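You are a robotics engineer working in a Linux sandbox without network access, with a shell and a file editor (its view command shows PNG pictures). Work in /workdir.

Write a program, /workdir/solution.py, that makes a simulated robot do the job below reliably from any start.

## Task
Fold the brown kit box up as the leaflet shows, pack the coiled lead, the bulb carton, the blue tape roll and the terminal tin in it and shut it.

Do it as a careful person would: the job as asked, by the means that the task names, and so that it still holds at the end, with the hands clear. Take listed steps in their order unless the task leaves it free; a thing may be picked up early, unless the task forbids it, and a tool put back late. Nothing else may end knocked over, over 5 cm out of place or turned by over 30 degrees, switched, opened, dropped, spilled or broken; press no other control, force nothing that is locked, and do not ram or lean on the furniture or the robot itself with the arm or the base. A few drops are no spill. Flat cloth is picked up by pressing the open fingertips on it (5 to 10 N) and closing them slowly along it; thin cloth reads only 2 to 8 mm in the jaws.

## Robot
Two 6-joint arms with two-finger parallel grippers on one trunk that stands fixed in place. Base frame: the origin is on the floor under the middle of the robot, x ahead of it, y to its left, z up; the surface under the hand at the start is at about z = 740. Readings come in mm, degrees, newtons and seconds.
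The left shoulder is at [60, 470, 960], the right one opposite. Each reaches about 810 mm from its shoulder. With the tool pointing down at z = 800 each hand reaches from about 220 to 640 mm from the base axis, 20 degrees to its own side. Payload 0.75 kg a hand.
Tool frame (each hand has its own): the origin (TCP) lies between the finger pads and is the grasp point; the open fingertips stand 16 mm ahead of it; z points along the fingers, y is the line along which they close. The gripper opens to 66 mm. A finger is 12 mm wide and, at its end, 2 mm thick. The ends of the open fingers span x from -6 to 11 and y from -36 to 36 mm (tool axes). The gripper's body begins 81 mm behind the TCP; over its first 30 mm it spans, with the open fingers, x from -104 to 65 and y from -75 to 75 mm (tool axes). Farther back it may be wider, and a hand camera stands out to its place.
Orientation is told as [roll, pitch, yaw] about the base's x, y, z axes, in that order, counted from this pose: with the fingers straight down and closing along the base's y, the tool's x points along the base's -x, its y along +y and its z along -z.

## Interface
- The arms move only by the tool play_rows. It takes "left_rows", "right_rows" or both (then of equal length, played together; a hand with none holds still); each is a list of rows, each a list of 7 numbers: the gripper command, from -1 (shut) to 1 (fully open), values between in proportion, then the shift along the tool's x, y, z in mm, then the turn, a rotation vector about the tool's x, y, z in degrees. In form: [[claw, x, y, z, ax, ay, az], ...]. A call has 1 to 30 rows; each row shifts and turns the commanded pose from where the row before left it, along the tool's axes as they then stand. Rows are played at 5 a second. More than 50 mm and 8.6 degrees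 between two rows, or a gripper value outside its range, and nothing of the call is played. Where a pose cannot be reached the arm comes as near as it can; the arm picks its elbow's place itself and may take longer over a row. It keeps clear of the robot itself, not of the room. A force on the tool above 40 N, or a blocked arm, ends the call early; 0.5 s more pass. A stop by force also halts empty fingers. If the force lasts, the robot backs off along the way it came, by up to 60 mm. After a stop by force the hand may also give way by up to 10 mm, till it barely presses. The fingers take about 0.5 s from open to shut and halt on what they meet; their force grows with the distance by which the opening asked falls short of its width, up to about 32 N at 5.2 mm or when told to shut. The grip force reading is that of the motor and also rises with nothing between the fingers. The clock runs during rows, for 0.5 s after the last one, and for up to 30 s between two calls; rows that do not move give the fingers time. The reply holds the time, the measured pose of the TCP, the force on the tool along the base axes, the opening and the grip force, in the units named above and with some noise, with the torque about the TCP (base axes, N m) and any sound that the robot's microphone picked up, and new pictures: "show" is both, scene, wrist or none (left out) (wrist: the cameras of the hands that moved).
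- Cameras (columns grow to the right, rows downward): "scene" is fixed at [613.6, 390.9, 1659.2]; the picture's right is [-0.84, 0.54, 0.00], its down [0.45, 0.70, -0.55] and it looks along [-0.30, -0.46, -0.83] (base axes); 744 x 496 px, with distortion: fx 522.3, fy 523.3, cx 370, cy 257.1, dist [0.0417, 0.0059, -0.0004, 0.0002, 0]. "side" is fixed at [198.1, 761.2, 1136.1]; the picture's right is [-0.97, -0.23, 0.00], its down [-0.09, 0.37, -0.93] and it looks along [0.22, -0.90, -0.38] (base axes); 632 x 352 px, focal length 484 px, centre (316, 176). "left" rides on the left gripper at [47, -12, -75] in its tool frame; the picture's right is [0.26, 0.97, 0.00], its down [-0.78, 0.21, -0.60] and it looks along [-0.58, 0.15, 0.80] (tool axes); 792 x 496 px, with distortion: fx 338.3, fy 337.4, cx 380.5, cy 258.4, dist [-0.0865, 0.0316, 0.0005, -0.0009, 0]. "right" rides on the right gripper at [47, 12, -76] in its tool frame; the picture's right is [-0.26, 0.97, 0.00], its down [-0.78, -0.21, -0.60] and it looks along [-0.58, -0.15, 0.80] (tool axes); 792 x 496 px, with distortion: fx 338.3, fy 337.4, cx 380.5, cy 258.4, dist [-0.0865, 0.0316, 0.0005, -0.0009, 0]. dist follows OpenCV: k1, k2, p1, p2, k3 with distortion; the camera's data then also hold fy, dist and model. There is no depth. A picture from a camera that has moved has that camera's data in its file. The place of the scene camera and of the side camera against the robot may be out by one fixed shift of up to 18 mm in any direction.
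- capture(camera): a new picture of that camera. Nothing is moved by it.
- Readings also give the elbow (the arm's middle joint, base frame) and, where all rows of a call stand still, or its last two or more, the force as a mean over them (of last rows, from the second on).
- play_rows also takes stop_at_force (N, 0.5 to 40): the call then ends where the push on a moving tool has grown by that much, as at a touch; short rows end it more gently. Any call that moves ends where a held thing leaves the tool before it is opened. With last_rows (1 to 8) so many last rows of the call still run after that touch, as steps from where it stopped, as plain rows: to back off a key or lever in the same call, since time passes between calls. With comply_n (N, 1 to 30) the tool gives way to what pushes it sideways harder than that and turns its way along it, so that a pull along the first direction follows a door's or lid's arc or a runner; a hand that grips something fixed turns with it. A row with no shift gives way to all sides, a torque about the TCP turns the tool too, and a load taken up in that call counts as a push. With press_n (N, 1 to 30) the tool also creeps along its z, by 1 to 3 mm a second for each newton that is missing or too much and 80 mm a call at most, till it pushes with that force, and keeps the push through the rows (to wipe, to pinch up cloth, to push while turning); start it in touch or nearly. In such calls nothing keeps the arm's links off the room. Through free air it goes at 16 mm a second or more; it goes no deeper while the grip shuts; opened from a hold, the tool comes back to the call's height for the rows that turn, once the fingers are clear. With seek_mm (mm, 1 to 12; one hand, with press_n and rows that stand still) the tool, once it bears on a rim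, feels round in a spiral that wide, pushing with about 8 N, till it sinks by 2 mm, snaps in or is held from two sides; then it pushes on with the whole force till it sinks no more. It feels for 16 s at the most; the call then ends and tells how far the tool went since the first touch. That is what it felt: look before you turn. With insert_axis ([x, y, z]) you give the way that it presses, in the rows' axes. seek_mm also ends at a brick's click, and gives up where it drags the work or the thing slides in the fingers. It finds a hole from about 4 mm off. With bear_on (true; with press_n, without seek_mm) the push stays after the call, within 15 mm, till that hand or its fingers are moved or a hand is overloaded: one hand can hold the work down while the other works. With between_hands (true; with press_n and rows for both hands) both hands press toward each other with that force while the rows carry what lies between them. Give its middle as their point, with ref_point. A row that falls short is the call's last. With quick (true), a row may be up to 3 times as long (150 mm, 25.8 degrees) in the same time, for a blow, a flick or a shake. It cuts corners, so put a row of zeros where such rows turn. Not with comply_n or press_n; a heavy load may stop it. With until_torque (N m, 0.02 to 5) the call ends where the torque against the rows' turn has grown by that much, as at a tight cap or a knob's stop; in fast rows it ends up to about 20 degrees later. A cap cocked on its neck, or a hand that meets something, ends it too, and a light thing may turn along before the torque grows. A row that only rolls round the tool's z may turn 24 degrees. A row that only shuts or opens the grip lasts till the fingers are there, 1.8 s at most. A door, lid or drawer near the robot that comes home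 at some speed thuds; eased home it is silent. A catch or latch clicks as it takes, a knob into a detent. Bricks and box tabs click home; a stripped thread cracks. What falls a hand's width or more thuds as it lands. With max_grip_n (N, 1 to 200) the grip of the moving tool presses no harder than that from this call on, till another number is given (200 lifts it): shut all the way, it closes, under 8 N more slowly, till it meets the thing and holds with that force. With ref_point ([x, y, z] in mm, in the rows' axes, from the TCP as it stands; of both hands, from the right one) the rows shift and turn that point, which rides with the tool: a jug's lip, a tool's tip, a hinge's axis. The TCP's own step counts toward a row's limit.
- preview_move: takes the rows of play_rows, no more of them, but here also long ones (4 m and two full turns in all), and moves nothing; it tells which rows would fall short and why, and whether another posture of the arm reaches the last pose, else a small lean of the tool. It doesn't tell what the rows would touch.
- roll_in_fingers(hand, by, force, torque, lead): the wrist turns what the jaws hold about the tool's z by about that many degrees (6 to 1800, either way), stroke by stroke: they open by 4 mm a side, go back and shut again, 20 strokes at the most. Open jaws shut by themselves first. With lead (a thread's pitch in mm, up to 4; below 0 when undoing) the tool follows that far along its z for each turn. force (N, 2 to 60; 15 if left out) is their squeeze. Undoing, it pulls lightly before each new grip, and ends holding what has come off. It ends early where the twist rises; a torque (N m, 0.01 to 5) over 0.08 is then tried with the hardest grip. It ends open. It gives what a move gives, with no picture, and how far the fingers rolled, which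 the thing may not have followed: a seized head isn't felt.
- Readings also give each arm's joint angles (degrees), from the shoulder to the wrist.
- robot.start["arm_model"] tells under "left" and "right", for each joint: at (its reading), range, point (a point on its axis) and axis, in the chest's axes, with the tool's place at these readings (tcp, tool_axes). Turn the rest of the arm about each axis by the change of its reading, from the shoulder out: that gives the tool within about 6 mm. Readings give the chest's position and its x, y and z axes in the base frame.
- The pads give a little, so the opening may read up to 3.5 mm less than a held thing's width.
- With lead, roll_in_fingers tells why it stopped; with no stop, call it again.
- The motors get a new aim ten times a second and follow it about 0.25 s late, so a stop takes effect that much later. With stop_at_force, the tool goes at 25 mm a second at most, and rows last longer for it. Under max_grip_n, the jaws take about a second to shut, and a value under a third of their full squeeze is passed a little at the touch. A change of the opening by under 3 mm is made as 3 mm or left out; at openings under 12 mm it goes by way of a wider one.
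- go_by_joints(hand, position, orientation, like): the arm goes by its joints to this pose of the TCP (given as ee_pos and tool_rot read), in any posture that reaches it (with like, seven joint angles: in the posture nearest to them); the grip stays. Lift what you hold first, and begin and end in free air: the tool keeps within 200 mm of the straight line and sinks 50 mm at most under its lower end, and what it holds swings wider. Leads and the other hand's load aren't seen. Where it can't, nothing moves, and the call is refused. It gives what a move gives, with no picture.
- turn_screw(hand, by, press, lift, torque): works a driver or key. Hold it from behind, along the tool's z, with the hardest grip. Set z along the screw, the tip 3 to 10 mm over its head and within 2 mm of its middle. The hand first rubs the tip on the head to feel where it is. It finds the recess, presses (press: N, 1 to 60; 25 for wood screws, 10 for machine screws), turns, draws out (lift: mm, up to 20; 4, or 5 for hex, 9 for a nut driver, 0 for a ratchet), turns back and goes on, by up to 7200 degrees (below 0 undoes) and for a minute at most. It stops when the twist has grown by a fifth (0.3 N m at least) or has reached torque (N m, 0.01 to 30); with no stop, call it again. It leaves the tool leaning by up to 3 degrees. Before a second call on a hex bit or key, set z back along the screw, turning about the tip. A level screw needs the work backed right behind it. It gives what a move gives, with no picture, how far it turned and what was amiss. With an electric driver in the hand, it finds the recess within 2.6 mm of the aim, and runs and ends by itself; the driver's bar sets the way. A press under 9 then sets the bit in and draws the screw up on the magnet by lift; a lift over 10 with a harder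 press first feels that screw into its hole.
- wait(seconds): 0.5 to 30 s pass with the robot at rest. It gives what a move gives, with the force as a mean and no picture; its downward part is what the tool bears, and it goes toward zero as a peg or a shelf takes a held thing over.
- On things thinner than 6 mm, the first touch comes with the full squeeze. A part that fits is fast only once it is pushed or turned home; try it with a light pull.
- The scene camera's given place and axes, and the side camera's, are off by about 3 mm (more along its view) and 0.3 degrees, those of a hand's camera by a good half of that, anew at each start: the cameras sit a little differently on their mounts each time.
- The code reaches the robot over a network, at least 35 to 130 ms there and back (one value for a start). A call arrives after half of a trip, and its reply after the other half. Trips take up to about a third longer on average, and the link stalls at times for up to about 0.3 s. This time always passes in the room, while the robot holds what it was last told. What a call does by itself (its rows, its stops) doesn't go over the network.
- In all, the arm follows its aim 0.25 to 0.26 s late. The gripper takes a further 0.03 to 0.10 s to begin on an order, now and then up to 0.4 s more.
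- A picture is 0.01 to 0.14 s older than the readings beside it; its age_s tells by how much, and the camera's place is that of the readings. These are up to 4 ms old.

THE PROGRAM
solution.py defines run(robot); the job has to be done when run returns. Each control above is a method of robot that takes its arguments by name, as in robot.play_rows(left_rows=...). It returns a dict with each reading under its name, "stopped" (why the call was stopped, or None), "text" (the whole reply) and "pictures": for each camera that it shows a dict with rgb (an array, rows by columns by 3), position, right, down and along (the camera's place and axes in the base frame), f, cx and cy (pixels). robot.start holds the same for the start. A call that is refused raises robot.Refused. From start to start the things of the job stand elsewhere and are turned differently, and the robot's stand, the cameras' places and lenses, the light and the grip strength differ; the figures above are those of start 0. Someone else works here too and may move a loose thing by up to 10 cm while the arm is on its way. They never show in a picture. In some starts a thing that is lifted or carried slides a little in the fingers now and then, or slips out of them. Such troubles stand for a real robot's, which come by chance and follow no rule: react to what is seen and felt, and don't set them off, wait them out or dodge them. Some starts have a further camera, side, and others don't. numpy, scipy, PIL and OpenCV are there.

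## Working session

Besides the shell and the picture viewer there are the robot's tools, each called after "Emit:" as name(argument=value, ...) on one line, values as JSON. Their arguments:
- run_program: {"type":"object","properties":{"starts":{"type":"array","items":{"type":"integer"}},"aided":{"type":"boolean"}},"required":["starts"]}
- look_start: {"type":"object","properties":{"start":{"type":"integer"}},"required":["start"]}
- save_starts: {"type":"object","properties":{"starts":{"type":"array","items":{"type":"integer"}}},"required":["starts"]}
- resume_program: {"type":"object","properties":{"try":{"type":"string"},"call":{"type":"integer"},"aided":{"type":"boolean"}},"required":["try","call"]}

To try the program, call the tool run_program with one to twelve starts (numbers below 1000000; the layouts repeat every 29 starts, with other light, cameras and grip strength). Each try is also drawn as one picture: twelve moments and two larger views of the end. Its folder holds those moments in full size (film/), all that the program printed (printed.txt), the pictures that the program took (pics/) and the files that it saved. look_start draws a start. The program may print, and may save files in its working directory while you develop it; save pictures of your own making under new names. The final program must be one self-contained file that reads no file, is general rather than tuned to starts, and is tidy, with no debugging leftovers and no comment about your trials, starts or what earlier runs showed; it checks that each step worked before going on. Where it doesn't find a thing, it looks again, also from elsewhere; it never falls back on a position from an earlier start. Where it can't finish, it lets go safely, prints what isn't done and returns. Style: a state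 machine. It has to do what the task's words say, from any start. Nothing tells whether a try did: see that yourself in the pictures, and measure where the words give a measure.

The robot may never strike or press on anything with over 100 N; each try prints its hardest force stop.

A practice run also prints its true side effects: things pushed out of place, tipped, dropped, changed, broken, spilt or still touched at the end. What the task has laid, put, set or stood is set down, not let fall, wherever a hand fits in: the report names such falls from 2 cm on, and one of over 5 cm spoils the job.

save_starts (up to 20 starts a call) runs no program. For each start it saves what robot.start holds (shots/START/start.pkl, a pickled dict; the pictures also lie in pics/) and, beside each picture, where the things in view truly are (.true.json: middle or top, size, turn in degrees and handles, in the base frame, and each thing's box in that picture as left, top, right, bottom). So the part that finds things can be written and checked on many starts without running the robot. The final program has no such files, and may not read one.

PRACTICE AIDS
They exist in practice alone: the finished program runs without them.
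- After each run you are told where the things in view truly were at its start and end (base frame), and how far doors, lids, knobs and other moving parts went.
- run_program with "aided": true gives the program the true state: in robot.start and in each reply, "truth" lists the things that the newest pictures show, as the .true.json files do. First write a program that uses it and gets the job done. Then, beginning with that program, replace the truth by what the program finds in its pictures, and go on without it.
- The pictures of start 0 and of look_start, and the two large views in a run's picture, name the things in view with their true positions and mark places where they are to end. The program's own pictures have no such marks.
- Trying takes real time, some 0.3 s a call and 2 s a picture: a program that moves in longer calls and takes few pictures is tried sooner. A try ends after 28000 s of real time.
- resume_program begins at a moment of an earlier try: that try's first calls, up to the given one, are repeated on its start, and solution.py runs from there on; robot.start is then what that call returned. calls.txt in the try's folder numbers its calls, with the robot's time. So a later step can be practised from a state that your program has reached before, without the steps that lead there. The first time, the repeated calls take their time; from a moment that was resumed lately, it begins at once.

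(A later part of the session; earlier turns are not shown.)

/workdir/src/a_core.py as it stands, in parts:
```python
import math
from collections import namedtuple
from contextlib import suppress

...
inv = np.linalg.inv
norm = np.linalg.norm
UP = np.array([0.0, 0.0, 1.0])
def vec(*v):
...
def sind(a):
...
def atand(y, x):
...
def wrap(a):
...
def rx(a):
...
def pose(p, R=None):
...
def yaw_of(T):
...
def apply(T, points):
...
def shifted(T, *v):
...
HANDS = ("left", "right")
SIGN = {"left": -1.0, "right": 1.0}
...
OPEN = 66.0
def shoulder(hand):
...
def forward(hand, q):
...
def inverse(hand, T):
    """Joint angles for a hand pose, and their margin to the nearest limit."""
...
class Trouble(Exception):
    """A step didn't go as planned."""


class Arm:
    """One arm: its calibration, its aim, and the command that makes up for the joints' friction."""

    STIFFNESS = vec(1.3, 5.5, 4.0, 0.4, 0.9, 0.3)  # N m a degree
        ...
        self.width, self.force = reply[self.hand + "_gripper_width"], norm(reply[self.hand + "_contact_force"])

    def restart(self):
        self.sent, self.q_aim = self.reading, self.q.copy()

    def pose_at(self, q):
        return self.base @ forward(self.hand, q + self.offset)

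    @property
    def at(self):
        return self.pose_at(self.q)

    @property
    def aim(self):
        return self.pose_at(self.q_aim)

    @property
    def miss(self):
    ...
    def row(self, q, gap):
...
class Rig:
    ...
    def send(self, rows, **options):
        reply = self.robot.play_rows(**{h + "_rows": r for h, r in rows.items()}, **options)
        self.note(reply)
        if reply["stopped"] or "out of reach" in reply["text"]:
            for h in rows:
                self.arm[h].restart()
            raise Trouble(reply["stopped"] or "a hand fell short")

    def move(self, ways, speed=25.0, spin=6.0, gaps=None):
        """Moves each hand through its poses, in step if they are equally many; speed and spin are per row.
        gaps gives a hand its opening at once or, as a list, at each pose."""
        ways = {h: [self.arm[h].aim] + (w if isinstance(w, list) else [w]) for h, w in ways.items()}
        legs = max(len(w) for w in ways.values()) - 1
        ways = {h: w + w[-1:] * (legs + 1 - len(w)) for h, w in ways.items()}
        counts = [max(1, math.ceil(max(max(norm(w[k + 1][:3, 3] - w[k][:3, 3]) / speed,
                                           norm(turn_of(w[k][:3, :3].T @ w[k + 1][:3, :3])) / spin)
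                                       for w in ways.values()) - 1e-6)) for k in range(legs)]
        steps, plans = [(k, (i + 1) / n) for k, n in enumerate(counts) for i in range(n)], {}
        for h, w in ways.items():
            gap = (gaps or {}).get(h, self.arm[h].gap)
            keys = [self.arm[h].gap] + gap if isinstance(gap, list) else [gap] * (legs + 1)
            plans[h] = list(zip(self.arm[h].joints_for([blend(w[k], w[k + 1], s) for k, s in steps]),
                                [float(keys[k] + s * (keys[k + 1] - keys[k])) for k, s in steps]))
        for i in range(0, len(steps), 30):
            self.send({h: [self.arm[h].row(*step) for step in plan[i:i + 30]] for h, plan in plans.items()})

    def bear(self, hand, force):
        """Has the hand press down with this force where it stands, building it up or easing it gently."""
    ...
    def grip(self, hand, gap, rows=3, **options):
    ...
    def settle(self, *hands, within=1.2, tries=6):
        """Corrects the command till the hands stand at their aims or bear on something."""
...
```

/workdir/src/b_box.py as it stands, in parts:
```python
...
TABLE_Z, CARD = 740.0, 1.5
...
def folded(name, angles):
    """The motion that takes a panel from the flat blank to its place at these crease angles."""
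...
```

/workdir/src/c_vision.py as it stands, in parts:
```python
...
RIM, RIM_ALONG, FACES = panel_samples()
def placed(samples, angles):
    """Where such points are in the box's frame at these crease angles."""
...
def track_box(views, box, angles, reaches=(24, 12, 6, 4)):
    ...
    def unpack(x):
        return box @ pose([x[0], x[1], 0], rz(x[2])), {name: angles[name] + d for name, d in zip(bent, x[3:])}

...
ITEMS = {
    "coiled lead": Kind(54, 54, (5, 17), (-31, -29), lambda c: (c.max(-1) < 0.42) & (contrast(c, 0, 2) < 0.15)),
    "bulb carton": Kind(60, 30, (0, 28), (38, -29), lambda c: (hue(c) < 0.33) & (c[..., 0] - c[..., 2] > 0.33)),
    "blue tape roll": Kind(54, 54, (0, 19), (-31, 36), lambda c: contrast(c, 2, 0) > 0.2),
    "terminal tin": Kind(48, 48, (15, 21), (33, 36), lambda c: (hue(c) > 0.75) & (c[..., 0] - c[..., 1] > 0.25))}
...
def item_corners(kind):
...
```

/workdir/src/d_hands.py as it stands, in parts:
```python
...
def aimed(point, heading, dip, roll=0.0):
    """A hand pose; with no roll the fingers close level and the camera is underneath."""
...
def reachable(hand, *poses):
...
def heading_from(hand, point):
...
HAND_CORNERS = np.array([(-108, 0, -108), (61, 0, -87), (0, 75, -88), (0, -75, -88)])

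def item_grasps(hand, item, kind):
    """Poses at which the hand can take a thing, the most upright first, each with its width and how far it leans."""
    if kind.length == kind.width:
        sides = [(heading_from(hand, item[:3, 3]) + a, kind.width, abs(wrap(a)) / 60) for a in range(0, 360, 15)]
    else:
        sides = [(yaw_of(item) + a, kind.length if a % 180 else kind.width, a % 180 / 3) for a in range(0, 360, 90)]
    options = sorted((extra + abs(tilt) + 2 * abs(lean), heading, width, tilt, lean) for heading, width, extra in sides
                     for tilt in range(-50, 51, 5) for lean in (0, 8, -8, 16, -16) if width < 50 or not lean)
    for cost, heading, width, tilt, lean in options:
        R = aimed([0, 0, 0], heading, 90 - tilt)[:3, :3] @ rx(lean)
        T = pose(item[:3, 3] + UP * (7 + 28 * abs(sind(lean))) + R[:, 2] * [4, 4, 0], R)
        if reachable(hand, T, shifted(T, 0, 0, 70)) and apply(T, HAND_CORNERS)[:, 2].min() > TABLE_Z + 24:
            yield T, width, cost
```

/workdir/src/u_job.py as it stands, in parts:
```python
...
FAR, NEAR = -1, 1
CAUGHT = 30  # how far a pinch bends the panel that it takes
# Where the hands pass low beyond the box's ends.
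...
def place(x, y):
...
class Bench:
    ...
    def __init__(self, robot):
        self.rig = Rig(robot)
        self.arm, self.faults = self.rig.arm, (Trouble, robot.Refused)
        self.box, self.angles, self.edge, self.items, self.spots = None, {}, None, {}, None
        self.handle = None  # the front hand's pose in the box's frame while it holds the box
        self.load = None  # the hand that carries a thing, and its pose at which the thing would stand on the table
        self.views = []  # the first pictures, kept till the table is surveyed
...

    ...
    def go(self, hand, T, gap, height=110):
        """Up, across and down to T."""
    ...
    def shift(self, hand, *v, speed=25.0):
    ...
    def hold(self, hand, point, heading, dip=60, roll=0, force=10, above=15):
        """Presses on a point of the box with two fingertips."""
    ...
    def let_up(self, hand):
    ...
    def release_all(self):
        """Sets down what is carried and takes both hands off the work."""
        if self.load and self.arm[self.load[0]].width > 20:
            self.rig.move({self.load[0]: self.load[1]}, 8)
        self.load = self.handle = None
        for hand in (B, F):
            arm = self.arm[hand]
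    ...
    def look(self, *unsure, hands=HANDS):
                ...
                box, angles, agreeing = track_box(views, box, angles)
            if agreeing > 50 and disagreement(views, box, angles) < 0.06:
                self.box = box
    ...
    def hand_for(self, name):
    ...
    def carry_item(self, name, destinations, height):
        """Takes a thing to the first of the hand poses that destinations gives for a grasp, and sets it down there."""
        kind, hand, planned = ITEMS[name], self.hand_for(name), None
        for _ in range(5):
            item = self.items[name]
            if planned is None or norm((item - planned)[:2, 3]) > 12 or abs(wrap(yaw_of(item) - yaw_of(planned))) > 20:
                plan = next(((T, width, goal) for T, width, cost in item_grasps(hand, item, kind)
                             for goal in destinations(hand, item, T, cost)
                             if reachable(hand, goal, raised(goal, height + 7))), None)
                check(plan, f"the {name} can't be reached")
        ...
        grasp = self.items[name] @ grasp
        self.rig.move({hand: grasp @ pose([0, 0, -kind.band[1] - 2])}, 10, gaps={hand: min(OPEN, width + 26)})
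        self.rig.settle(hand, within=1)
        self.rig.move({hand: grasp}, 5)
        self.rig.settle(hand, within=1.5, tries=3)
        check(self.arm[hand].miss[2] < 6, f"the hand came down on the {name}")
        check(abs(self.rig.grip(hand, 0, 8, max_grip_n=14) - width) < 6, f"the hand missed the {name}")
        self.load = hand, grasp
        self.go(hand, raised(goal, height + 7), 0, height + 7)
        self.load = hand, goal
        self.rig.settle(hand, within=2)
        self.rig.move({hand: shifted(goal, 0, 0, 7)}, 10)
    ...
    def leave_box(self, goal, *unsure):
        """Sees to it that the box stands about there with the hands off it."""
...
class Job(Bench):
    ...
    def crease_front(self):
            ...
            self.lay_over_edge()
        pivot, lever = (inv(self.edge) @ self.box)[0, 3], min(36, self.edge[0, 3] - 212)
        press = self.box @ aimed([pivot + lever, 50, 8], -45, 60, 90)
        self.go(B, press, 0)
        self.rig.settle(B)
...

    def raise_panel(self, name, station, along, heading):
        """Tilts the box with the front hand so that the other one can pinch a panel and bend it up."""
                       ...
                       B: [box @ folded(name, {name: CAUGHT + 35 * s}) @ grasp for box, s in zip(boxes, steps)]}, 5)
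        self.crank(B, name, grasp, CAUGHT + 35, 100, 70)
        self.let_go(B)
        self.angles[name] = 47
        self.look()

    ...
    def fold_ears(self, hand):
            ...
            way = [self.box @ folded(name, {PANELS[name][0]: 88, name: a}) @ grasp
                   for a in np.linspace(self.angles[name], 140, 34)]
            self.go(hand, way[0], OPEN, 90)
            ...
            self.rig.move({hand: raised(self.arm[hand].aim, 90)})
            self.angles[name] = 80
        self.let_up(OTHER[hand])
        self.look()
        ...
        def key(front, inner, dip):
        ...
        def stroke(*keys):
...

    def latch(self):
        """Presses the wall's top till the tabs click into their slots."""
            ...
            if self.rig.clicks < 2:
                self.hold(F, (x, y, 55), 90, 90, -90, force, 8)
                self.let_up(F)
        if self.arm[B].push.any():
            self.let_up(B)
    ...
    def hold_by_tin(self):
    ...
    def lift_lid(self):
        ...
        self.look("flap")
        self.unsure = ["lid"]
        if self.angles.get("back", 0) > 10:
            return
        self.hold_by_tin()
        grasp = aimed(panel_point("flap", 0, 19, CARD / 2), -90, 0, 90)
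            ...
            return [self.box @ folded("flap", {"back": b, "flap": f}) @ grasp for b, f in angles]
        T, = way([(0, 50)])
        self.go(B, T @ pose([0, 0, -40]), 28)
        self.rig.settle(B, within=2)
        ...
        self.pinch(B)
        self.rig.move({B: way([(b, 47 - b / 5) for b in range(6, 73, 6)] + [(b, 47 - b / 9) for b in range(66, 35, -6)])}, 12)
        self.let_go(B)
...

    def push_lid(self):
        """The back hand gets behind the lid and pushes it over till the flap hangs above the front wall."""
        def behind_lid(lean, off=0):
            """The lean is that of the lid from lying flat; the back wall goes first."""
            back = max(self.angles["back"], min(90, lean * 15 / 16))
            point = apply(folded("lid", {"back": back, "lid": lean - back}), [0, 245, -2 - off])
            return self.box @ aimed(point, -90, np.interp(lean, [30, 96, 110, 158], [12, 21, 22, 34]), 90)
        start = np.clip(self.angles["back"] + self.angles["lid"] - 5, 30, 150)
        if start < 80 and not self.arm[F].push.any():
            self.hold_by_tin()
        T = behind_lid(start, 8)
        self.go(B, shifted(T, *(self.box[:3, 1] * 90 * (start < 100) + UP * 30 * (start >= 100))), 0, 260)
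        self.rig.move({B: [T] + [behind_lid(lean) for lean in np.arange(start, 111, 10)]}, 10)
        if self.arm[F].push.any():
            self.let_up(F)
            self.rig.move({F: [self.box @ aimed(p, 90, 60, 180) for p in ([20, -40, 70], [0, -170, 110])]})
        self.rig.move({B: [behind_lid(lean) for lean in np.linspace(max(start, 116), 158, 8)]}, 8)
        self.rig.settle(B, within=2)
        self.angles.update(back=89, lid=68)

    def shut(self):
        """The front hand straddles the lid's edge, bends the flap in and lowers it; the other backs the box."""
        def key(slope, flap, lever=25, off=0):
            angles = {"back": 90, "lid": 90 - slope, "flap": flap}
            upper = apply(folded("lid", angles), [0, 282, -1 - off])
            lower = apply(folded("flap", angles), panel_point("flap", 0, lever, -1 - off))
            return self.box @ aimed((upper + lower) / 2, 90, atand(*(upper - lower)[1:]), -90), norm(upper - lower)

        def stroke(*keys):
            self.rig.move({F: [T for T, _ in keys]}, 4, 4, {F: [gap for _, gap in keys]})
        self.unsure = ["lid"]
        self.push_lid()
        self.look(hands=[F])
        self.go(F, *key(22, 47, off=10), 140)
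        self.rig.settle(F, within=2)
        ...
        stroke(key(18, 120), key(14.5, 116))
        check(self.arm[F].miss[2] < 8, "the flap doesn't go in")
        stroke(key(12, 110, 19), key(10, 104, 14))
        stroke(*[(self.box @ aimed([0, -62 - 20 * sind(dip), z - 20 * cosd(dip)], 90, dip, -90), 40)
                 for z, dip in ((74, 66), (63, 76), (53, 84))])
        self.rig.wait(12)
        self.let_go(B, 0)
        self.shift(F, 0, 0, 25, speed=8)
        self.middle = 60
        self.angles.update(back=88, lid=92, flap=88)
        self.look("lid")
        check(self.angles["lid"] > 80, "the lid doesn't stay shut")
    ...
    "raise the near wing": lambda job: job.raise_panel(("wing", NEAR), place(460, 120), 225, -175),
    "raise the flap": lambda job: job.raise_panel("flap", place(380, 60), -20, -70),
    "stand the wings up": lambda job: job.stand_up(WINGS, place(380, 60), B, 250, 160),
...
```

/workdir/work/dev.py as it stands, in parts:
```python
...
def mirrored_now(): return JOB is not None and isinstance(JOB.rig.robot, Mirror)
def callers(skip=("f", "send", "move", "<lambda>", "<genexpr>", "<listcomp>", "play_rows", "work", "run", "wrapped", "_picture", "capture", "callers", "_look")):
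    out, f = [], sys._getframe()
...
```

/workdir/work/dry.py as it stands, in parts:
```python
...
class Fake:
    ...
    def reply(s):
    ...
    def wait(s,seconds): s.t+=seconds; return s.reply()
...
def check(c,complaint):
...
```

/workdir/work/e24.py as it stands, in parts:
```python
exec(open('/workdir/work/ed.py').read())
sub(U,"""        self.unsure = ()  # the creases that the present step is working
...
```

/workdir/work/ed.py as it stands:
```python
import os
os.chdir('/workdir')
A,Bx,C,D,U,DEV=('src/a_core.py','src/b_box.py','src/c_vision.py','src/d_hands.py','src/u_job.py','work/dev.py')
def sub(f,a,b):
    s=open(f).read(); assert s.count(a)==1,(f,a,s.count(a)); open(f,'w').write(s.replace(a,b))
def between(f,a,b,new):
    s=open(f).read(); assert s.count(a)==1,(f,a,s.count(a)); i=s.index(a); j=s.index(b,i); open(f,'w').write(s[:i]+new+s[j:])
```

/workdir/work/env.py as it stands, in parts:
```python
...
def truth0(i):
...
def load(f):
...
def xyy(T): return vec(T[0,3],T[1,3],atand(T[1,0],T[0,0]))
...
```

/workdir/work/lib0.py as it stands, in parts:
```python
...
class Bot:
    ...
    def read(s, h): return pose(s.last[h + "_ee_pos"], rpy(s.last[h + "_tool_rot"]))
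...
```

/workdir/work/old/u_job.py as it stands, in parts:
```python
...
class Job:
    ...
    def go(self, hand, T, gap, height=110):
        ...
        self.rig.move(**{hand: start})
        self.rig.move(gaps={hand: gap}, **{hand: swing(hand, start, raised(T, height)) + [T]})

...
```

```bash
cd /workdir/work; cat > t.py <<'E'
exec(open('env.py').read())
st=pickle.load(open('/workdir/runs/052_start77/ck_03_1.pkl','rb')); D=st['data']
T=D['items']['bulb carton']; print(xyy(T), xyy(D['box']), {n:xyy(t) for n,t in D['items'].items()})
k=ITEMS['bulb carton']
for h in HANDS: print(h,heading_from(h,T[:3,3]),norm((T[:3,3]-shoulder(h))[:2]),[(w,c) for _,w,c in item_grasps(h,T,k)][:5])
h='right'
for a in (0,90,180,270):
  for tilt in (40,50,55,60,65,-40,-50,-55,-60,-65):
    for lean in (0,-16,16,-30,30):
        R = aimed([0, 0, 0], yaw_of(T)+a, 90 - tilt)[:3, :3] @ rx(lean)
        G = pose(T[:3, 3] + UP * (7 + 28 * abs(sind(lean))) + R[:, 2] * [4, 4, 0], R)
        m=min(inverse(h,G)[1],inverse(h,shifted(G,0,0,70))[1])
        if m>-3: print(a,tilt,lean,round(m,1),round(apply(G, HAND_CORNERS)[:, 2].min()-740), inverse(h,G)[0])
for i in range(29):
    t=truth0(i); out=[]
    for n in ITEMS:
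        c=t[n]['centre']; d=min(norm((vec(*c)-shoulder(h))[:2]) for h in HANDS)
        if d>600: out.append(f"{n.split()[-1]} {d:.0f} yaw-head {wrap(2*(t[n]['yaw']-heading_from(F if c[1]>0 else B,vec(*c))))/2:.0f}")
    if out: print(i,out)
E
python3 t.py; sed -n '/^\[03 /,/^\[04 /p' ../runs/052_start59/dev.txt | cut -c1-200;  sed -n '/^\[03 /,/^\[03_1 /p' ../runs/052_start59/trace.txt | tail -22 | cut -c1-150
```

```text
[621.7 -30.8 -27.3] [ 399.4  229.3 -159.3] {'coiled lead': array([ 439.8, -479.4,   17. ]), 'bulb carton': array([621.7, -30.8, -27.3]), 'blue tape roll': array([ 522.2, -440.6,  -74.5]), 'terminal tin': array([315.5, 486.9, -80.3])}
left -41.72348035117545 752.5358600338151 []
right 38.02139674639273 712.9734774571147 []
0 40 -30 4.3 40 [ 44.   65.7  48.4 -47.2  30.   94.3]
0 50 -30 3.3 23 [ 46.3  66.7  50.9 -69.7  31.8 111.6]
0 55 -30 2.2 14 [ 47.2  67.8  51.4 -79.1  34.  118.4]
0 60 -30 0.8 6 [ 48.1  69.2  51.4 -87.2  36.9 123.6]
0 65 -30 -0.9 -2 [ 48.9  70.9  51.  -93.9  40.1 127.5]
90 40 0 -3.0 34 [ 32.7  73.   31.6  28.2  43.  -45.3]
90 40 16 5.4 40 [ 38.   64.6  48.6   1.2  24.2 -19.8]
90 40 30 5.8 40 [ 42.9  64.2  51.5 -43.4  24.1  25.1]
90 50 0 2.0 16 [ 31.3  68.   47.3  52.9  30.1 -70.3]
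90 50 16 5.1 22 [ 36.9  62.1  59.2  31.5   8.1 -47.6]
90 50 30 7.9 23 [ 42.1  62.1  60.9 -82.   13.6  68.2]
90 55 0 2.6 7 [ 30.7  67.4  51.7  69.4  27.7 -86.8]
90 55 16 3.0 13 [  36.3   62.    62.8  100.5    6.  -115.4]
90 55 30 8.0 14 [  41.7   62.    64.1 -114.    13.4  102.4]
90 60 0 2.4 -2 [  30.1   67.6   54.8   86.2   27.9 -103.4]
90 60 16 5.1 4 [  35.9   62.4   65.4  139.3   11.6 -153.1]
90 60 30 7.7 6 [  41.3   62.3   66.5 -138.3   16.8  128.8]
90 65 0 1.6 -12 [  29.6   68.4   56.9  100.6   30.2 -117.6]
90 65 16 6.6 -5 [  35.5   63.4   67.2  150.8   18.5 -163.4]
90 65 30 6.8 -2 [  41.    63.2   68.2 -152.1   21.9  144.7]
180 -40 30 4.2 23 [ 44.6  65.8  49.3 -48.8  29.8 -83.5]
180 -50 30 2.8 -2 [ 46.8  67.2  51.3 -70.9  32.  -66.7]
180 -55 30 1.6 -14 [ 47.7  68.4  51.5 -80.   34.3 -60.3]
180 -60 30 0.0 -26 [ 48.5  70.   51.3 -87.8  37.2 -55.3]
180 -65 30 -1.8 -37 [ 49.2  71.8  50.5 -94.3  40.4 -51.8]
270 -40 0 -1.2 20 [ 32.4  71.2  36.3  30.   40.6 132.2]
270 -40 -16 6.2 25 [ 37.7  63.8  51.5   1.8  22.2 159.4]
270 -40 -30 6.6 23 [  42.7   63.4   54.3  -46.4   22.6 -151.7]
270 -50 0 2.4 -6 [ 31.   67.6  49.4  55.5  29.2 106.6]
270 -50 -16 3.9 -1 [ 36.6  62.   61.   39.5   6.9 124.2]
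270 -50 -30 8.1 -2 [  41.9   61.9   62.6  -88.6   13.4 -105.1]
270 -55 0 2.6 -20 [30.5 67.4 53.2 72.1 27.4 90.1]
270 -55 -16 3.6 -14 [ 36.1  62.1  64.1 112.1   6.6  52.8]
270 -55 -30 7.9 -14 [  41.5   62.1   65.4 -119.6   13.9  -72. ]
270 -60 0 2.2 -33 [29.9 67.8 55.9 88.5 28.  73.9]
270 -60 -16 5.9 -27 [ 35.7  62.8  66.3 142.4  12.6  23.7]
270 -60 -30 7.3 -26 [  41.2   62.7   67.4 -141.4   17.7  -48.1]
270 -65 0 1.1 -45 [ 29.4  68.9  57.4 102.2  30.6  60.3]
270 -65 -16 6.1 -39 [ 35.3  63.9  67.7 151.9  19.5  15.4]
270 -65 -30 6.3 -37 [  40.9   63.7   68.7 -153.7   22.8  -33.7]
1 ['carton 677 yaw-head -13']
2 ['roll 657 yaw-head 23']
3 ['carton 621 yaw-head 78']
5 ['roll 615 yaw-head -36']
6 ['carton 609 yaw-head -37', 'roll 620 yaw-head 27']
7 ['roll 626 yaw-head 38']
8 ['roll 660 yaw-head -4']
9 ['carton 653 yaw-head 32']
10 ['carton 612 yaw-head -68']
12 ['roll 611 yaw-head -23']
13 ['roll 621 yaw-head -12']
19 ['carton 704 yaw-head 68']
20 ['roll 642 yaw-head 14']
23 ['roll 647 yaw-head 2']
25 ['carton 662 yaw-head 19']
27 ['roll 611 yaw-head 10']
[03 @35 99s] make room
   item coiled lead [472.5 286.2] true [480. 296.] -> [468.2 377.1] true [472. 380.]
   TROUBLE 68 the hand came down on the bulb carton ['make_room', 'set_aside', '_carry', 'carry_item']
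   look 75: moved [-0.1 -0.3  0. ] err [ 3.   1.3 -0. ] ['314/0.010'] | 
[03_1 @75 152s] make room
   item bulb carton [699.  253.2] true [702. 255.] -> [590.7 328.7] true [593. 331.]
   item blue tape roll [593.2 217.8] true [596. 219.] -> [549.8 408.1] true [553. 410.]
[04 @134 223s] lay the blank over the table's edge
  54 make_room.park.go._send | B [ 77.9 401.6 240.4] m[ 2.4 -0.2  0.4] w66.0
  55 make_room.set_aside._carry.carry_item.go._send | F [-166.6 -308.5   50.6] m[ 1.8  0.7 -1.7] w64.3
  56 make_room.set_aside._carry.carry_item.settle._send | F [-168.6 -307.9   50.5] m[-0.2  1.3 -1.9] w64.3
  57 make_room.set_aside._carry.carry_item.settle._send | F [-167.3 -309.1   46.6] m[ 1.1  0.1 -5.7] w64.3
  58 make_room.set_aside._carry.carry_item.settle._send | F [-167.3 -309.1   51.1] m[ 1.1  0.1 -1.2] w64.3
  60 make_room.set_aside._carry.carry_item._send | F [-174.6 -305.4   32. ] m[ 1.6  0.1 -2.2] w56.3
  61 make_room.set_aside._carry.carry_item.settle._send | F [-175.7 -304.2   33.4] m[ 0.5  1.4 -0.8] w56.3
  62 make_room.set_aside._carry.carry_item.settle._send | F [-176.3 -304.6   33.5] m[-0.1  1.  -0.7] w56.3
  63 make_room.set_aside._carry.carry_item.settle._send | F [-175.8 -305.7   30. ] m[ 0.4 -0.2 -4.2] w56.3
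  64 make_room.set_aside._carry.carry_item.settle._send | F [-175.5 -305.2   34.3] m[0.7 0.3 0.1] w56.3
  65 make_room.set_aside._carry.carry_item._send | F [-187.1 -302.1    3.6] m[ 0.8 -1.4 -3.4] w56.3
  66 make_room.set_aside._carry.carry_item.settle._send | F [-186.4 -301.6    1.5] m[ 1.5 -0.9 -5.5] w56.3
  67 make_room.set_aside._carry.carry_item.settle._send | F [-185.1 -299.3    2.6] m[ 2.8  1.3 -4.4] w56.3
  68 make_room.set_aside._carry.carry_item.settle._send | F [-191.1 -299.8   14.9] m[-3.2  0.9  7.9] w56.3
   TROUBLE 68 the hand came down on the bulb carton ['make_room', 'set_aside', '_carry', 'carry_item']
  69 _rec.recover.release_all.grip._send | B [ 78.  401.5 240.7] m[ 2.5 -0.2  0.7] w66.0
  70 _rec.recover.release_all.grip._send | F [-191.4 -300.    15.4] m[-3.5  0.6  8.4] w66.0
  71 _rec.recover.release_all._send | F [-171.6 -305.6   48.3] m[-1.2  2.3  0.6] w66.0
  72 _rec.recover.look.views_from.go._send | F [  54.4 -152.6  202.2] m[0.1 0.5 2.2] w66.0
  74 _rec.recover.look.views_from.go._send | B [  5.1 152.  199.2] m[-0.5 -1.1 -0.8] w66.0
   look 75: moved [-0.1 -0.3  0. ] err [ 3.   1.3 -0. ] ['314/0.010'] | 
[03_1 @75 152s] make room
```

```bash
cd /workdir; for s in 60 61; do grep -B3 -A14 "STOPPED" runs/052_start$s/trace.txt | grep -v settle | cut -c1-165 | head -16; echo; done; bash work/sum.sh 12 | grep -v "^\[22\|^\[0[45]" | cut -c1-200 | head -60
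```

```text
  80 make_room.set_aside._carry.carry_item._send | F [  75.3 -247.7   25.7] m[-0.6 -0.2 -0.3] w65.9
  81 make_room.set_aside._carry.carry_item._send | F [  75.5 -247.7    6.3] m[-0.4 -0.2 -0.7] w65.9
  82 make_room.set_aside._carry.carry_item.grip._send | F [  76.9 -247.8    5.5] m[ 1.  -0.3 -1.5] w55.1
   STOPPED 83 stopped in row 9 (left hand): the held thing left the tool; the commanded pose is now the measured one
  83 make_room.set_aside._carry.carry_item.go._send | F [  51.7 -376.2   46.1] m[0. 0. 0.] w19.8
   TROUBLE 83 stopped in row 9 (left hand): the held thing left the tool; the commanded pose is now the measured one ['make_room', 'set_aside', '_carry', 'carry_item
  84 _rec.recover.release_all.grip._send | B [202.6 368.3 244.5] m[-0.2  0.5  4.5] w65.9
  85 _rec.recover.release_all.grip._send | F [  52.5 -376.8   46.1] m[ 0.8 -0.6  0. ] w14.0
  86 _rec.recover.release_all._send | F [  51.4 -377.1   91.1] m[-0.6 -0.7 -0.1] w14.0
  87 _rec.recover.look.views_from.go._send | F [   6.2 -152.9  199.7] m[ 2.9 -0.2 -0.3] w65.9
  89 _rec.recover.look.views_from.go._send | B [ 59.1 151.8 196. ] m[ 2.4 -0.9 -4. ] w65.9
   look 90: moved [-0.2 -0.1  0. ] err [ 4.6  0.8 -0.1] ['349/0.009'] | 
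[03_1 @90 182s] make room
  91 make_room.park.go._send | B [205.9 366.4 238.8] m[ 2.7 -1.5 -1.2] w65.9
  92 make_room.set_aside._carry.carry_item.go._send | F [  74.1 -249.2   57.1] m[-1.9 -1.8  0.1] w65.9

  517 pack._carry.carry_item._send | B [-35.  575.9   5.8] m[ 0.5 -0.1 -1.2] w65.6
  518 pack._carry.carry_item.grip._send | B [-35.  575.    3.8] m[ 0.5 -1.  -3.2] w46.4
   STOPPED 519 stopped in row 5 (right hand): the held thing left the tool; the commanded pose is now the measured one
  519 pack._carry.carry_item.go._send | B [-31.6 537.2  71.8] m[0. 0. 0.] w8.4
   TROUBLE 519 stopped in row 5 (right hand): the held thing left the tool; the commanded pose is now the measured one ['<lambda>', 'pack', '_carry', 'carry_item', '
  520 _rec.recover.release_all.grip._send | B [-31.5 537.4  71.8] m[ 0.1  0.2 -0. ] w22.7
  521 _rec.recover.release_all._send | B [-31.9 537.2 116.6] m[-0.5  0.1 -0.2] w22.7
  522 _rec.recover.release_all.grip._send | F [  49.2 -400.7  240.1] m[ 1.6 -2.2  0.1] w65.9
  523 _rec.recover.look.views_from.go._send | F [  26.4 -157.1  201.9] m[-3.2 -2.1  1.9] w65.9
  525 _rec.recover.look.views_from.go._send | B [ 30.3 217.5 198.6] m[-0.1  2.5 -1.4] w65.9
   look 526: moved [ 0.2 -0.2 -0. ] err [-1.6 -1.9  0.1] ['378/0.010'] | Sf=90 Sn=90 EfF=90 EnF=90 EfB=80 EnB=79 front=90 top=93 inner=86 flap=47 Wf=94 Wn=90
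[20_1 @526 1086s] pack the terminal tin
  527 pack.park.go._send | F [  46.  -399.6  238.7] m[-1.7 -1.4 -1.3] w65.9
  528 pack._carry.carry_item.go._send | B [-37.2 577.4  57.2] m[-1.3  1.2  0.2] w65.9
  530 pack._carry.carry_item.go._send | B [-44.4 545.4  56.2] m[-0.8  0.1 -0.8] w65.9
  532 pack._carry.carry_item._send | B [-44.3 544.1  30.1] m[-0.1  0.2  0.1] w65.9

== /workdir/runs/052_start59
[01 @4 9s] cal 6 [ 3.1  1.6 -0. ] [-1.1  0.  -0.4  3.5  1.5 -1.2] [ 0.4  0.2 -0.  -1.   0.2  0.8]
[02 @27 76s] edge [240.4   0.    0.1] lead [-7.5 -9.8] carton [-3.1 -1.7] roll [-2.8 -1.2] tin [-2.6 -0.3] 1332
[03 @35 99s] TROUBLE 68 the hand came down on the bulb carton ['make_room', 'set_aside', '_carry', 'carry_item']
[11 @339 646s] TEXT 367 heard: click, click
Not done: shut the box
== /workdir/runs/052_start60
[01 @4 9s] cal 6 [ 4.8  0.9 -0.1] [-0.6  0.1 -0.3  2.4  1.2  2.2] [-0.1  0.5 -0.4 -0.3  1.4 -3. ]
[02 @26 76s] edge [239.4   0.   -0.1] lead [-3.3  0. ] carton [-3.9 -3.3] roll [-5.9 -4.6] tin [-5.2 -2.1] 1418
[03 @34 99s] STOPPED 83 stopped in row 9 (left hand): the held thing left the tool; the commanded pose is now the measured one
[03 @34 99s] TROUBLE 83 stopped in row 9 (left hand): the held thing left the tool; the commanded pose is now the measured one ['make_room', 'set_aside', '_carry', 'carry_item', 'go', 'move', '_send']
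[03_1 @90 182s] TROUBLE 102 the coiled lead has been moved ['make_room', 'set_aside', '_carry']
[07 @243 428s] look 246: moved [14.9  8.9 -2.2] err [ 3.9  2.  -0.2] ['135/0.006'] | Sf=46 top=49
[11 @378 717s] TEXT 403 heard: click, click
make room: the coiled lead has been moved
== /workdir/runs/052_start61
[01 @4 9s] cal 6 [-1.3 -3.4  0.2] [ 0.4  0.2  0.  -1.9 -0.7 -0.6] [ 0.4 -0.1  0.1 -0.8 -1.  -0.9]
[02 @26 78s] edge [245.9   0.    0.2] lead [1.1 2.3] carton [4.9 3.1] roll [2.1 1.4] tin [2.5 4.1] 1056
[03 @34 102s] TROUBLE 63 the coiled lead has been moved ['make_room', 'set_aside', '_carry']
[12 @325 696s] TEXT 329 heard: click, click
[20 @506 1050s] STOPPED 519 stopped in row 5 (right hand): the held thing left the tool; the commanded pose is now the measured one
[20 @506 1050s] TROUBLE 519 stopped in row 5 (right hand): the held thing left the tool; the commanded pose is now the measured one ['<lambda>', 'pack', '_carry', 'carry_item', 'go', 'move', '_send']
[20_1 @526 1086s] item terminal tin [ 415.8 -574.2] true [ 421. -545.] -> [348.7 -32.6] true [346. -35.]
Not done: shut the box
== /workdir/runs/052_start62
[01 @4 10s] cal 6 [-2.3 -0.5 -0.3] [ 0.5 -0.2 -0.1 -1.5 -0.3 -0.4] [-1.1  0.1 -0.3  3.1 -0.7  1.3]
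[02 @26 73s] edge [245.9   0.    0.1] lead [1.8 0.3] carton [2.9 1.8] roll [2.3 0.9] tin [1.8 1.8] 1213
Not done: get hold of the blank; raise the far side; raise the near side; stand the sides up; fold the front ears in; fold the back ears in; roll the 
== /workdir/runs/052_start64
[01 @4 9s] cal 6 [ 0.4 -0.5 -0.2] [-0.5 -0.  -0.   1.   1.2 -3. ] [ 0.6 -0.2  0.5 -1.1 -1.   4. ]
[02 @27 75s] edge [242.9   0.    0.2] lead [-3.1 -2.7] carton [-0.8  0.4] roll [-1.   0.5] tin [0.3 0.4] 1433
[12 @311 613s] TEXT 318 heard: click, click
== /workdir/runs/052_start65
[01 @4 9s] cal 6 [-0.8 -2.7  0.4] [-2.1  0.2 -0.2  5.7  0.3  1.7] [-1.1  0.   0.   3.7 -1.2 -2.5]
[02 @26 75s] edge [244.9   0.    0.2] lead [ 1.8 -2.3] carton [1.5 2.6] roll [0.9 1.7] tin [1.8 0.8] 1421
[11 @276 570s] TEXT 308 heard: click, click
== /workdir/runs/052_start66
[01 @4 9s] cal 6 [-5.4  1.  -0.9] [-0.3  0.4 -0.4  1.9 -1.8  0.1] [ 0.2  0.1 -0.3 -1.9  0.2  1.6]
[02 @26 73s] edge [248.4   0.   -0.3] lead [  5.6 -14.8] carton [ 6.9 -3.4] roll [ 4.9 -4. ] tin [ 1.1 -0.3] 1351
[03 @34 96s] item coiled lead [293.6 202.2] true [288. 217.] -> [351.5 409.8] true [346. 412.]
[11 @279 572s] TEXT 304 heard: click, click
== /workdir/runs/052_start67
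[01 @4 9s] cal 6 [-4.3  1.  -0.7] [-0.4  0.5 -0.2  2.1 -2.3 -3.8] [-0.6  0.3  0.1  0.9 -0.6 -0.9]
[02 @26 72s] edge [248.4   0.   -0.3] lead [ 6.7 -2. ] carton [ 7.9 -2. ] roll [ 9.  -1.4] tin [ 1.3 -1.1] 1092
[11 @280 574s] TEXT 309 heard: click, click
Not done: shut the box
== /workdir/runs/052_start76
[01 @8 20s] cal 6 [-3.6  0.1 -0.9] [ 1.4  0.6 -0.7 -2.5 -1.8  1. ] [-1.  -0.3  0.3  1.7  0.6  1. ]
[02 @30 84s] edge [245.7   0.   -0.5] lead [-2.9  0.4] carton [ 0.4 -0.4] roll [-0.7 -2.5] tin [ 6.8 -0.6] 1046
[11 @318 631s] STOPPED 340 stopped in row 3 (right hand): the held thing left the tool; the commanded pose is now the measured one
[11 @318 631s] TROUBLE 340 stopped in row 3 (right hand): the held thing left the tool; the commanded pose is now the measured one ['roll_in', 'stroke', 'move', '_send']
KeyError: 'inner'
== /workdir/runs/052_start77
[01 @8 19s] cal 6 [-4.  -4.4  0.7] [ 0.1 -0.   0.4 -2.1 -0.2  3.4] [ 0.6  0.5 -0.3 -0.1 -2.8  2.3]
[02 @30 83s] edge [248.7   0.    0.7] lead [4.3 6.1] carton [5.7 7.2] roll [9.7 6.7] tin [-0.5  2.9] 1172
[03 @38 106s] item blue tape roll [ 516.7 -357.3] true [ 507. -364.] -> [ 522.2 -440.6] true [ 512. -446.]
[03 @38 106s] TROUBLE 78 the bulb carton can't be reached ['make_room', 'set_aside', '_carry', 'carry_item']
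[03_1 @85 174s] TROUBLE 86 the bulb carton can't be reached ['make_room', 'set_aside', '_carry', 'carry_item']
[03_2 @92 185s] TROUBLE 93 the bulb carton can't be reached ['make_room', 'set_aside', '_carry', 'carry_item']
[03_3 @99 197s] TROUBLE 100 the bulb carton can't be reached ['make_room', 'set_aside', '_carry', 'carry_item']
```

```bash
cd /workdir; cat > work/e25.py <<'E'
exec(open('/workdir/work/ed.py').read())
# --- core
sub(A,"import math\n","import math\nimport re\n")
sub(A,'''    """A step didn't go as planned."""
''','''    """A step didn't go as planned."""


class Slip(Trouble):
    """Something has left the fingers."""
''')
sub(A,"""    @property
    def at(self):""","""    def reading_at(self, T):
        return forward(self.hand, inverse(self.hand, inv(self.base) @ T)[0] - self.offset)

    @property
    def at(self):""")
sub(A,"""            for h in rows:
                self.arm[h].restart()
            raise Trouble(reply["stopped"] or "a hand fell short")
""","""            for h in HANDS if reply["stopped"] else rows:
                self.arm[h].restart()
            why = reply["stopped"] or "a hand fell short"
            raise (Slip if "left the tool" in why else Trouble)(why)
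""")
sub(A,"""        for i in range(0, len(steps), 30):
            self.send({h: [self.arm[h].row(*step) for step in plan[i:i + 30]] for h, plan in plans.items()})
""","""        self.follow(plans)

    def follow(self, plans, slips=3):
        \"\"\"Plays each hand's joint angles and openings. Card that slides out from between open fingers is no reason to stop.\"\"\"
        while any(plans.values()):
            try:
                self.send({h: [self.arm[h].row(*step) for step in plan[:30]] for h, plan in plans.items()})
                plans = {h: plan[30:] for h, plan in plans.items()}
            except Slip as slip:
                plans = {h: plan[int(re.search(r"\\d+", str(slip))[0]) - 1:] for h, plan in plans.items()}
                if not slips or any(plan[0][1] == 0 for plan in plans.values()):
                    raise
                idle = {h: [(arm.q_aim, arm.gap)] * max(map(len, plans.values())) for h, arm in self.arm.items()}
                plans, slips = {**idle, **plans}, slips - 1
""")
# --- vision
sub(C,"{name: angles[name] + d for name, d in zip(bent, x[3:])}","{**angles, **{name: angles[name] + d for name, d in zip(bent, x[3:])}}")
# --- hands
between(D,"def item_grasps(","        if reachable(hand, T, shifted",'''def in_the_way(T, gap, points):
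    """Whether any of these points lies in or between the fingers of a hand at T."""
    x, y, z = apply(inv(T), points).T
    return ((z < 2) & (abs(y) < gap / 2 + 4 - 0.43 * z) & (x > 0.37 * z - 9) & (x < 7 - 0.26 * z)).any()


def item_grasps(hand, item, kind):
    """Poses at which the hand can take a thing, the best first, each with the thing's width and a cost."""
    if kind.length == kind.width:
        sides = [(heading_from(hand, item[:3, 3]) + a, kind.width, abs(wrap(a)) / 60) for a in range(0, 360, 15)]
    else:  # the pads turn a block square as they close
        sides = [(yaw_of(item) + a, kind.length, 30) for a in (90, 270)]
        sides += [(yaw_of(item) + a + twist, kind.width, 2 * abs(twist)) for a in (0, 180) for twist in (0, 20, -20, 35, -35)]
    options = sorted((extra + abs(tilt) + 2 * abs(lean), heading, width, tilt, lean) for heading, width, extra in sides
                     for tilt in range(-50, 51, 5) for lean in (0, 8, -8, 16, -16) if width < 50 or not lean)
    for cost, heading, width, tilt, lean in options:
        R = aimed([0, 0, 0], heading, 90 - tilt)[:3, :3] @ rx(lean)
        T = pose(item[:3, 3] + UP * (7 + 28 * abs(sind(lean))) + R[:, 2] * [4, 4, 0], R)
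''')
# --- job
sub(U,"  # the hand that carries a thing, and its pose at which the thing would stand on the table","  # the hand that carries a thing, the thing's name, and the hand's pose for setting it down")
sub(U,"""        if self.load and self.arm[self.load[0]].width > 20:
            self.rig.move({self.load[0]: self.load[1]}, 8)
        self.load = self.handle = None
""","""        load, self.load, self.handle = self.load, None, None
        if load:
            hand, name, T = load
            self.rig.wait(1)
            if self.arm[hand].width > 20:
                self.go(hand, shifted(T, 0, 0, 8), 0, 73)
                self.rig.move({hand: T}, 3)
            self.items[name] = pose([*self.arm[hand].at[:2, 3], TABLE_Z], self.items[name][:3, :3])
""")
sub(U,"if agreeing > 50 and","if agreeing > 75 and")
sub(U,"""        kind, hand, planned = ITEMS[name], self.hand_for(name), None
""","""        kind, hand, planned = ITEMS[name], self.hand_for(name), None
        rim = apply(self.box, placed(RIM, self.angles))
        obstacles = np.vstack([rim[rim[:, 2] > TABLE_Z + 5]]
                              + [apply(T, item_corners(ITEMS[other])) for other, T in self.items.items() if other != name])
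""")
sub(U,"""item_grasps(hand, item, kind)
                             for goal""","""item_grasps(hand, item, kind)
                             if not in_the_way(T, min(OPEN, width + 26), obstacles)
                             for goal""")
sub(U,"""        self.rig.move({hand: grasp @ pose([0, 0, -kind.band[1] - 2])}, 10, gaps={hand: min(OPEN, width + 26)})
""","""        square = kind.length == kind.width or abs(wrap(4 * atand(*(inv(self.items[name]) @ grasp)[1::-1, 1]))) < 50
        gap = min(OPEN, width + 26) if square else OPEN
        self.rig.move({hand: grasp @ pose([0, 0, -kind.band[1] - 2])}, 10, gaps={hand: gap})
""".replace("""        square = kind.length == kind.width or abs(wrap(4 * atand(*(inv(self.items[name]) @ grasp)[1::-1, 1]))) < 50
        gap = min(OPEN, width + 26) if square else OPEN
""","").replace("gaps={hand: gap}","gaps={hand: min(OPEN, width + 32)}"))
sub(U,"in_the_way(T, min(OPEN, width + 26), obstacles)","in_the_way(T, min(OPEN, width + 32), obstacles)")
sub(U,"""        self.rig.settle(hand, within=1.5, tries=3)
        check(self.arm[hand].miss[2] < 6, f"the hand came down on the {name}")
        check(abs(self.rig.grip(hand, 0, 8, max_grip_n=14) - width) < 6, f"the hand missed the {name}")
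        self.load = hand, grasp
""","""        if self.arm[hand].miss[2] > 3:
            self.rig.settle(hand, within=3, tries=2)
        check(self.arm[hand].miss[2] < 6, f"the hand came down on the {name}")
        check(width - 6 < self.rig.grip(hand, 0, 8, max_grip_n=14) < 63, f"the hand missed the {name}")
        self.load = hand, name, grasp
""")
sub(U,"        self.load = hand, goal\n","        self.load = hand, name, goal\n")
sub(U,"""        for h in HANDS:
            self.rig.bear(h, 6)
""","""        travel = {h: norm((way[-1] - way[0])[:3, 3]) + 1 for h, way in ways.items()}
        for h in HANDS:  # the hand that is the pivot mustn't hold the other one back
            self.rig.bear(h, 2.5 + 6.5 * travel[h] / max(travel.values()))
""")
between(U,"        pivot, lever = (inv(self.edge)","        self.go(B, press, 0)","""        pivot = (inv(self.edge) @ self.box)[0, 3]
        press = self.box @ aimed([pivot + 34, 50, 8], -45, 60, 90)
        back = max(0, BODY_X + 2 * self.attempt - self.arm[B].reading_at(press)[0, 3])
        press, lever = shifted(press, back, 0, 0), 34 - back
""")
sub(U,"CAUGHT = 30  #","BODY_X = 212  # at the table's height the fingers keep this far from the robot's middle\nCAUGHT = 30  #")
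sub(U,"def raise_panel(self, name, station, along, heading):","def raise_panel(self, name, station, along, heading, peak=100):")
sub(U,"CAUGHT + 35, 100, 70)","CAUGHT + 35, peak, 0.7 * peak)")
sub(U,"        self.angles[name] = 47\n","        self.angles[name] = 0.55 * peak - 8\n")
sub(U,'place(380, 60), -20, -70),','place(380, 60), -20, -70, 120),')
sub(U,"np.linspace(self.angles[name], 140, 34)","np.linspace(self.angles[name], 140 if hand == F else 149, 34)")
sub(U,"            self.angles[name] = 80\n","            self.angles[name] = 80 if hand == F else 85\n")
between(U,"        T, = way([(0, 50)])","        self.go(B, T @","        T, = way([(0, self.angles[\"flap\"] + 3)])\n")
sub(U,"way([(b, 47 - b / 5) for b in range(6, 73, 6)] + [(b, 47 - b / 9) for b in range(66, 35, -6)])","way((back, 60) for back in [*range(6, 73, 6), *range(66, 35, -6)])")
between(U,"    def push_lid(self):","    def shut(self):",'''    def push_lid(self):
        """The back hand gets under the lid and pushes first the back wall up, then the lid over, while the other stays the box."""
        def behind_lid(back, lid, along, dip):
            return self.box @ aimed(apply(folded("lid", {"back": back, "lid": lid}), [0, along, -2]), -90, dip, 90)
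        lid = np.clip(self.angles["lid"], 20, 58)
        if self.angles["back"] + self.angles["lid"] > 70:
            self.back_up(F, 25)
        elif not self.arm[F].push.any():
            self.hold_by_tin()
        way = [behind_lid(back, 0, along, dip) for back, along, dip in
               ((27, 245, 12), (36, 235, 12), (45, 215, 12), (60, 185, 16), (75, 155, 22), (88, 135, 30))]
        self.go(B, shifted(way[0], *(self.box[:3, 1] * 90)), 0, 200)
        self.rig.move({B: way}, 10)
        self.rig.wait(3)
        self.rig.move({B: [behind_lid(88, lid, along, 30) for along in (145, 190, 245)]}, 10)
        if self.arm[F].push.any():
            self.let_up(F)
            self.rig.move({F: [self.box @ aimed(p, 90, 60, 180) for p in ([20, -40, 70], [0, -170, 110])]})
        self.rig.move({B: [behind_lid(90, a, 245, 32) for a in np.linspace(lid, 62, 7)]}, 8)
        self.rig.settle(B, within=2)
        self.rig.move({F: self.box @ shifted(inv(self.box) @ self.arm[F].aim, 0, -40, 20)})
        self.angles.update(back=89, lid=62)

    def back_up(self, hand, height):
        """Sets the shut fingertips against the wall on the hand's own side."""
        s = SIGN[hand]
        T = self.box @ aimed([0, 87.5 * s, height], -90 * s, 40, 90 * s)
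        self.go(hand, shifted(T, *(self.box[:3, 1] * 15 * s)), 0, 60)
        self.rig.settle(hand, within=2, tries=2)
        self.rig.move({hand: T}, 4)

''')
between(U,"        self.go(F, *key(22, 47, off=10), 140)","        check(self.arm[F].miss[2] < 8",'''        self.go(F, *key(28, 58, off=10), 150)
        self.rig.settle(F, within=2)
        stroke(key(28, 58), key(28, 70))
        self.rig.move({B: self.arm[B].aim @ pose([0, 0, -130])})
        self.back_up(B, 45)
        stroke(*[key(28, flap) for flap in range(80, 121, 10)])
        self.rig.settle(F, within=2, tries=2)
        stroke(key(23, 120), key(18, 120), key(14.5, 116))
''')
sub(U,"((74, 66), (63, 76), (53, 84))","((74, 66), (63, 76), (55, 84))")
sub(U,"""        self.shift(F, 0, 0, 25, speed=8)
        self.middle = 60
""","""        self.shift(F, 0, 0, 25, speed=8)
        self.press_wall(0, -82.5, 12)
        self.middle = 60
""")
sub(U,'''    def latch(self):''','''    def press_wall(self, x, y, force):
        self.hold(F, (x, y, 55), 90, 90, -90, force, 8)
        self.let_up(F)

    def latch(self):''')
sub(U,"""                self.hold(F, (x, y, 55), 90, 90, -90, force, 8)
                self.let_up(F)
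""","""                self.press_wall(x, y, force)
""")
sub(U,"""        self.unsure = ["lid"]
        self.push_lid()""","""        self.unsure = ["lid"]
        if self.angles["back"] + self.angles["lid"] < 100:
            self.leave_box(place(378, 0), "lid")
        self.push_lid()""")
sub(DEV,'skip=("f", "send",','skip=("f", "follow", "_send", "_carry", "_rec", "send",')
sub(DEV,"""f"v/{n:04d}_snap-{c[-2]}_{h}.jpg\"""","""f"v/{n:04d}_snap-{c[-1]}_{h}.jpg\"""")
E
python3 work/e25.py && python3 work/dry.py 5 19 1 2>&1 | cut -c1-220
```

```text
start 5
   TROUBLE 170 a hand can't get to [313. -49. 769.] ['<lambda>', 'fold_ears', 'move']
start 19
   DRY make_room.set_aside.carry_item {'l.f+1~leaf': 3.3}
   TROUBLE 172 a hand can't get to [313. -49. 769.] ['<lambda>', 'fold_ears', 'move']
start 1
   TROUBLE 172 a hand can't get to [313. -49. 769.] ['<lambda>', 'fold_ears', 'move']
```

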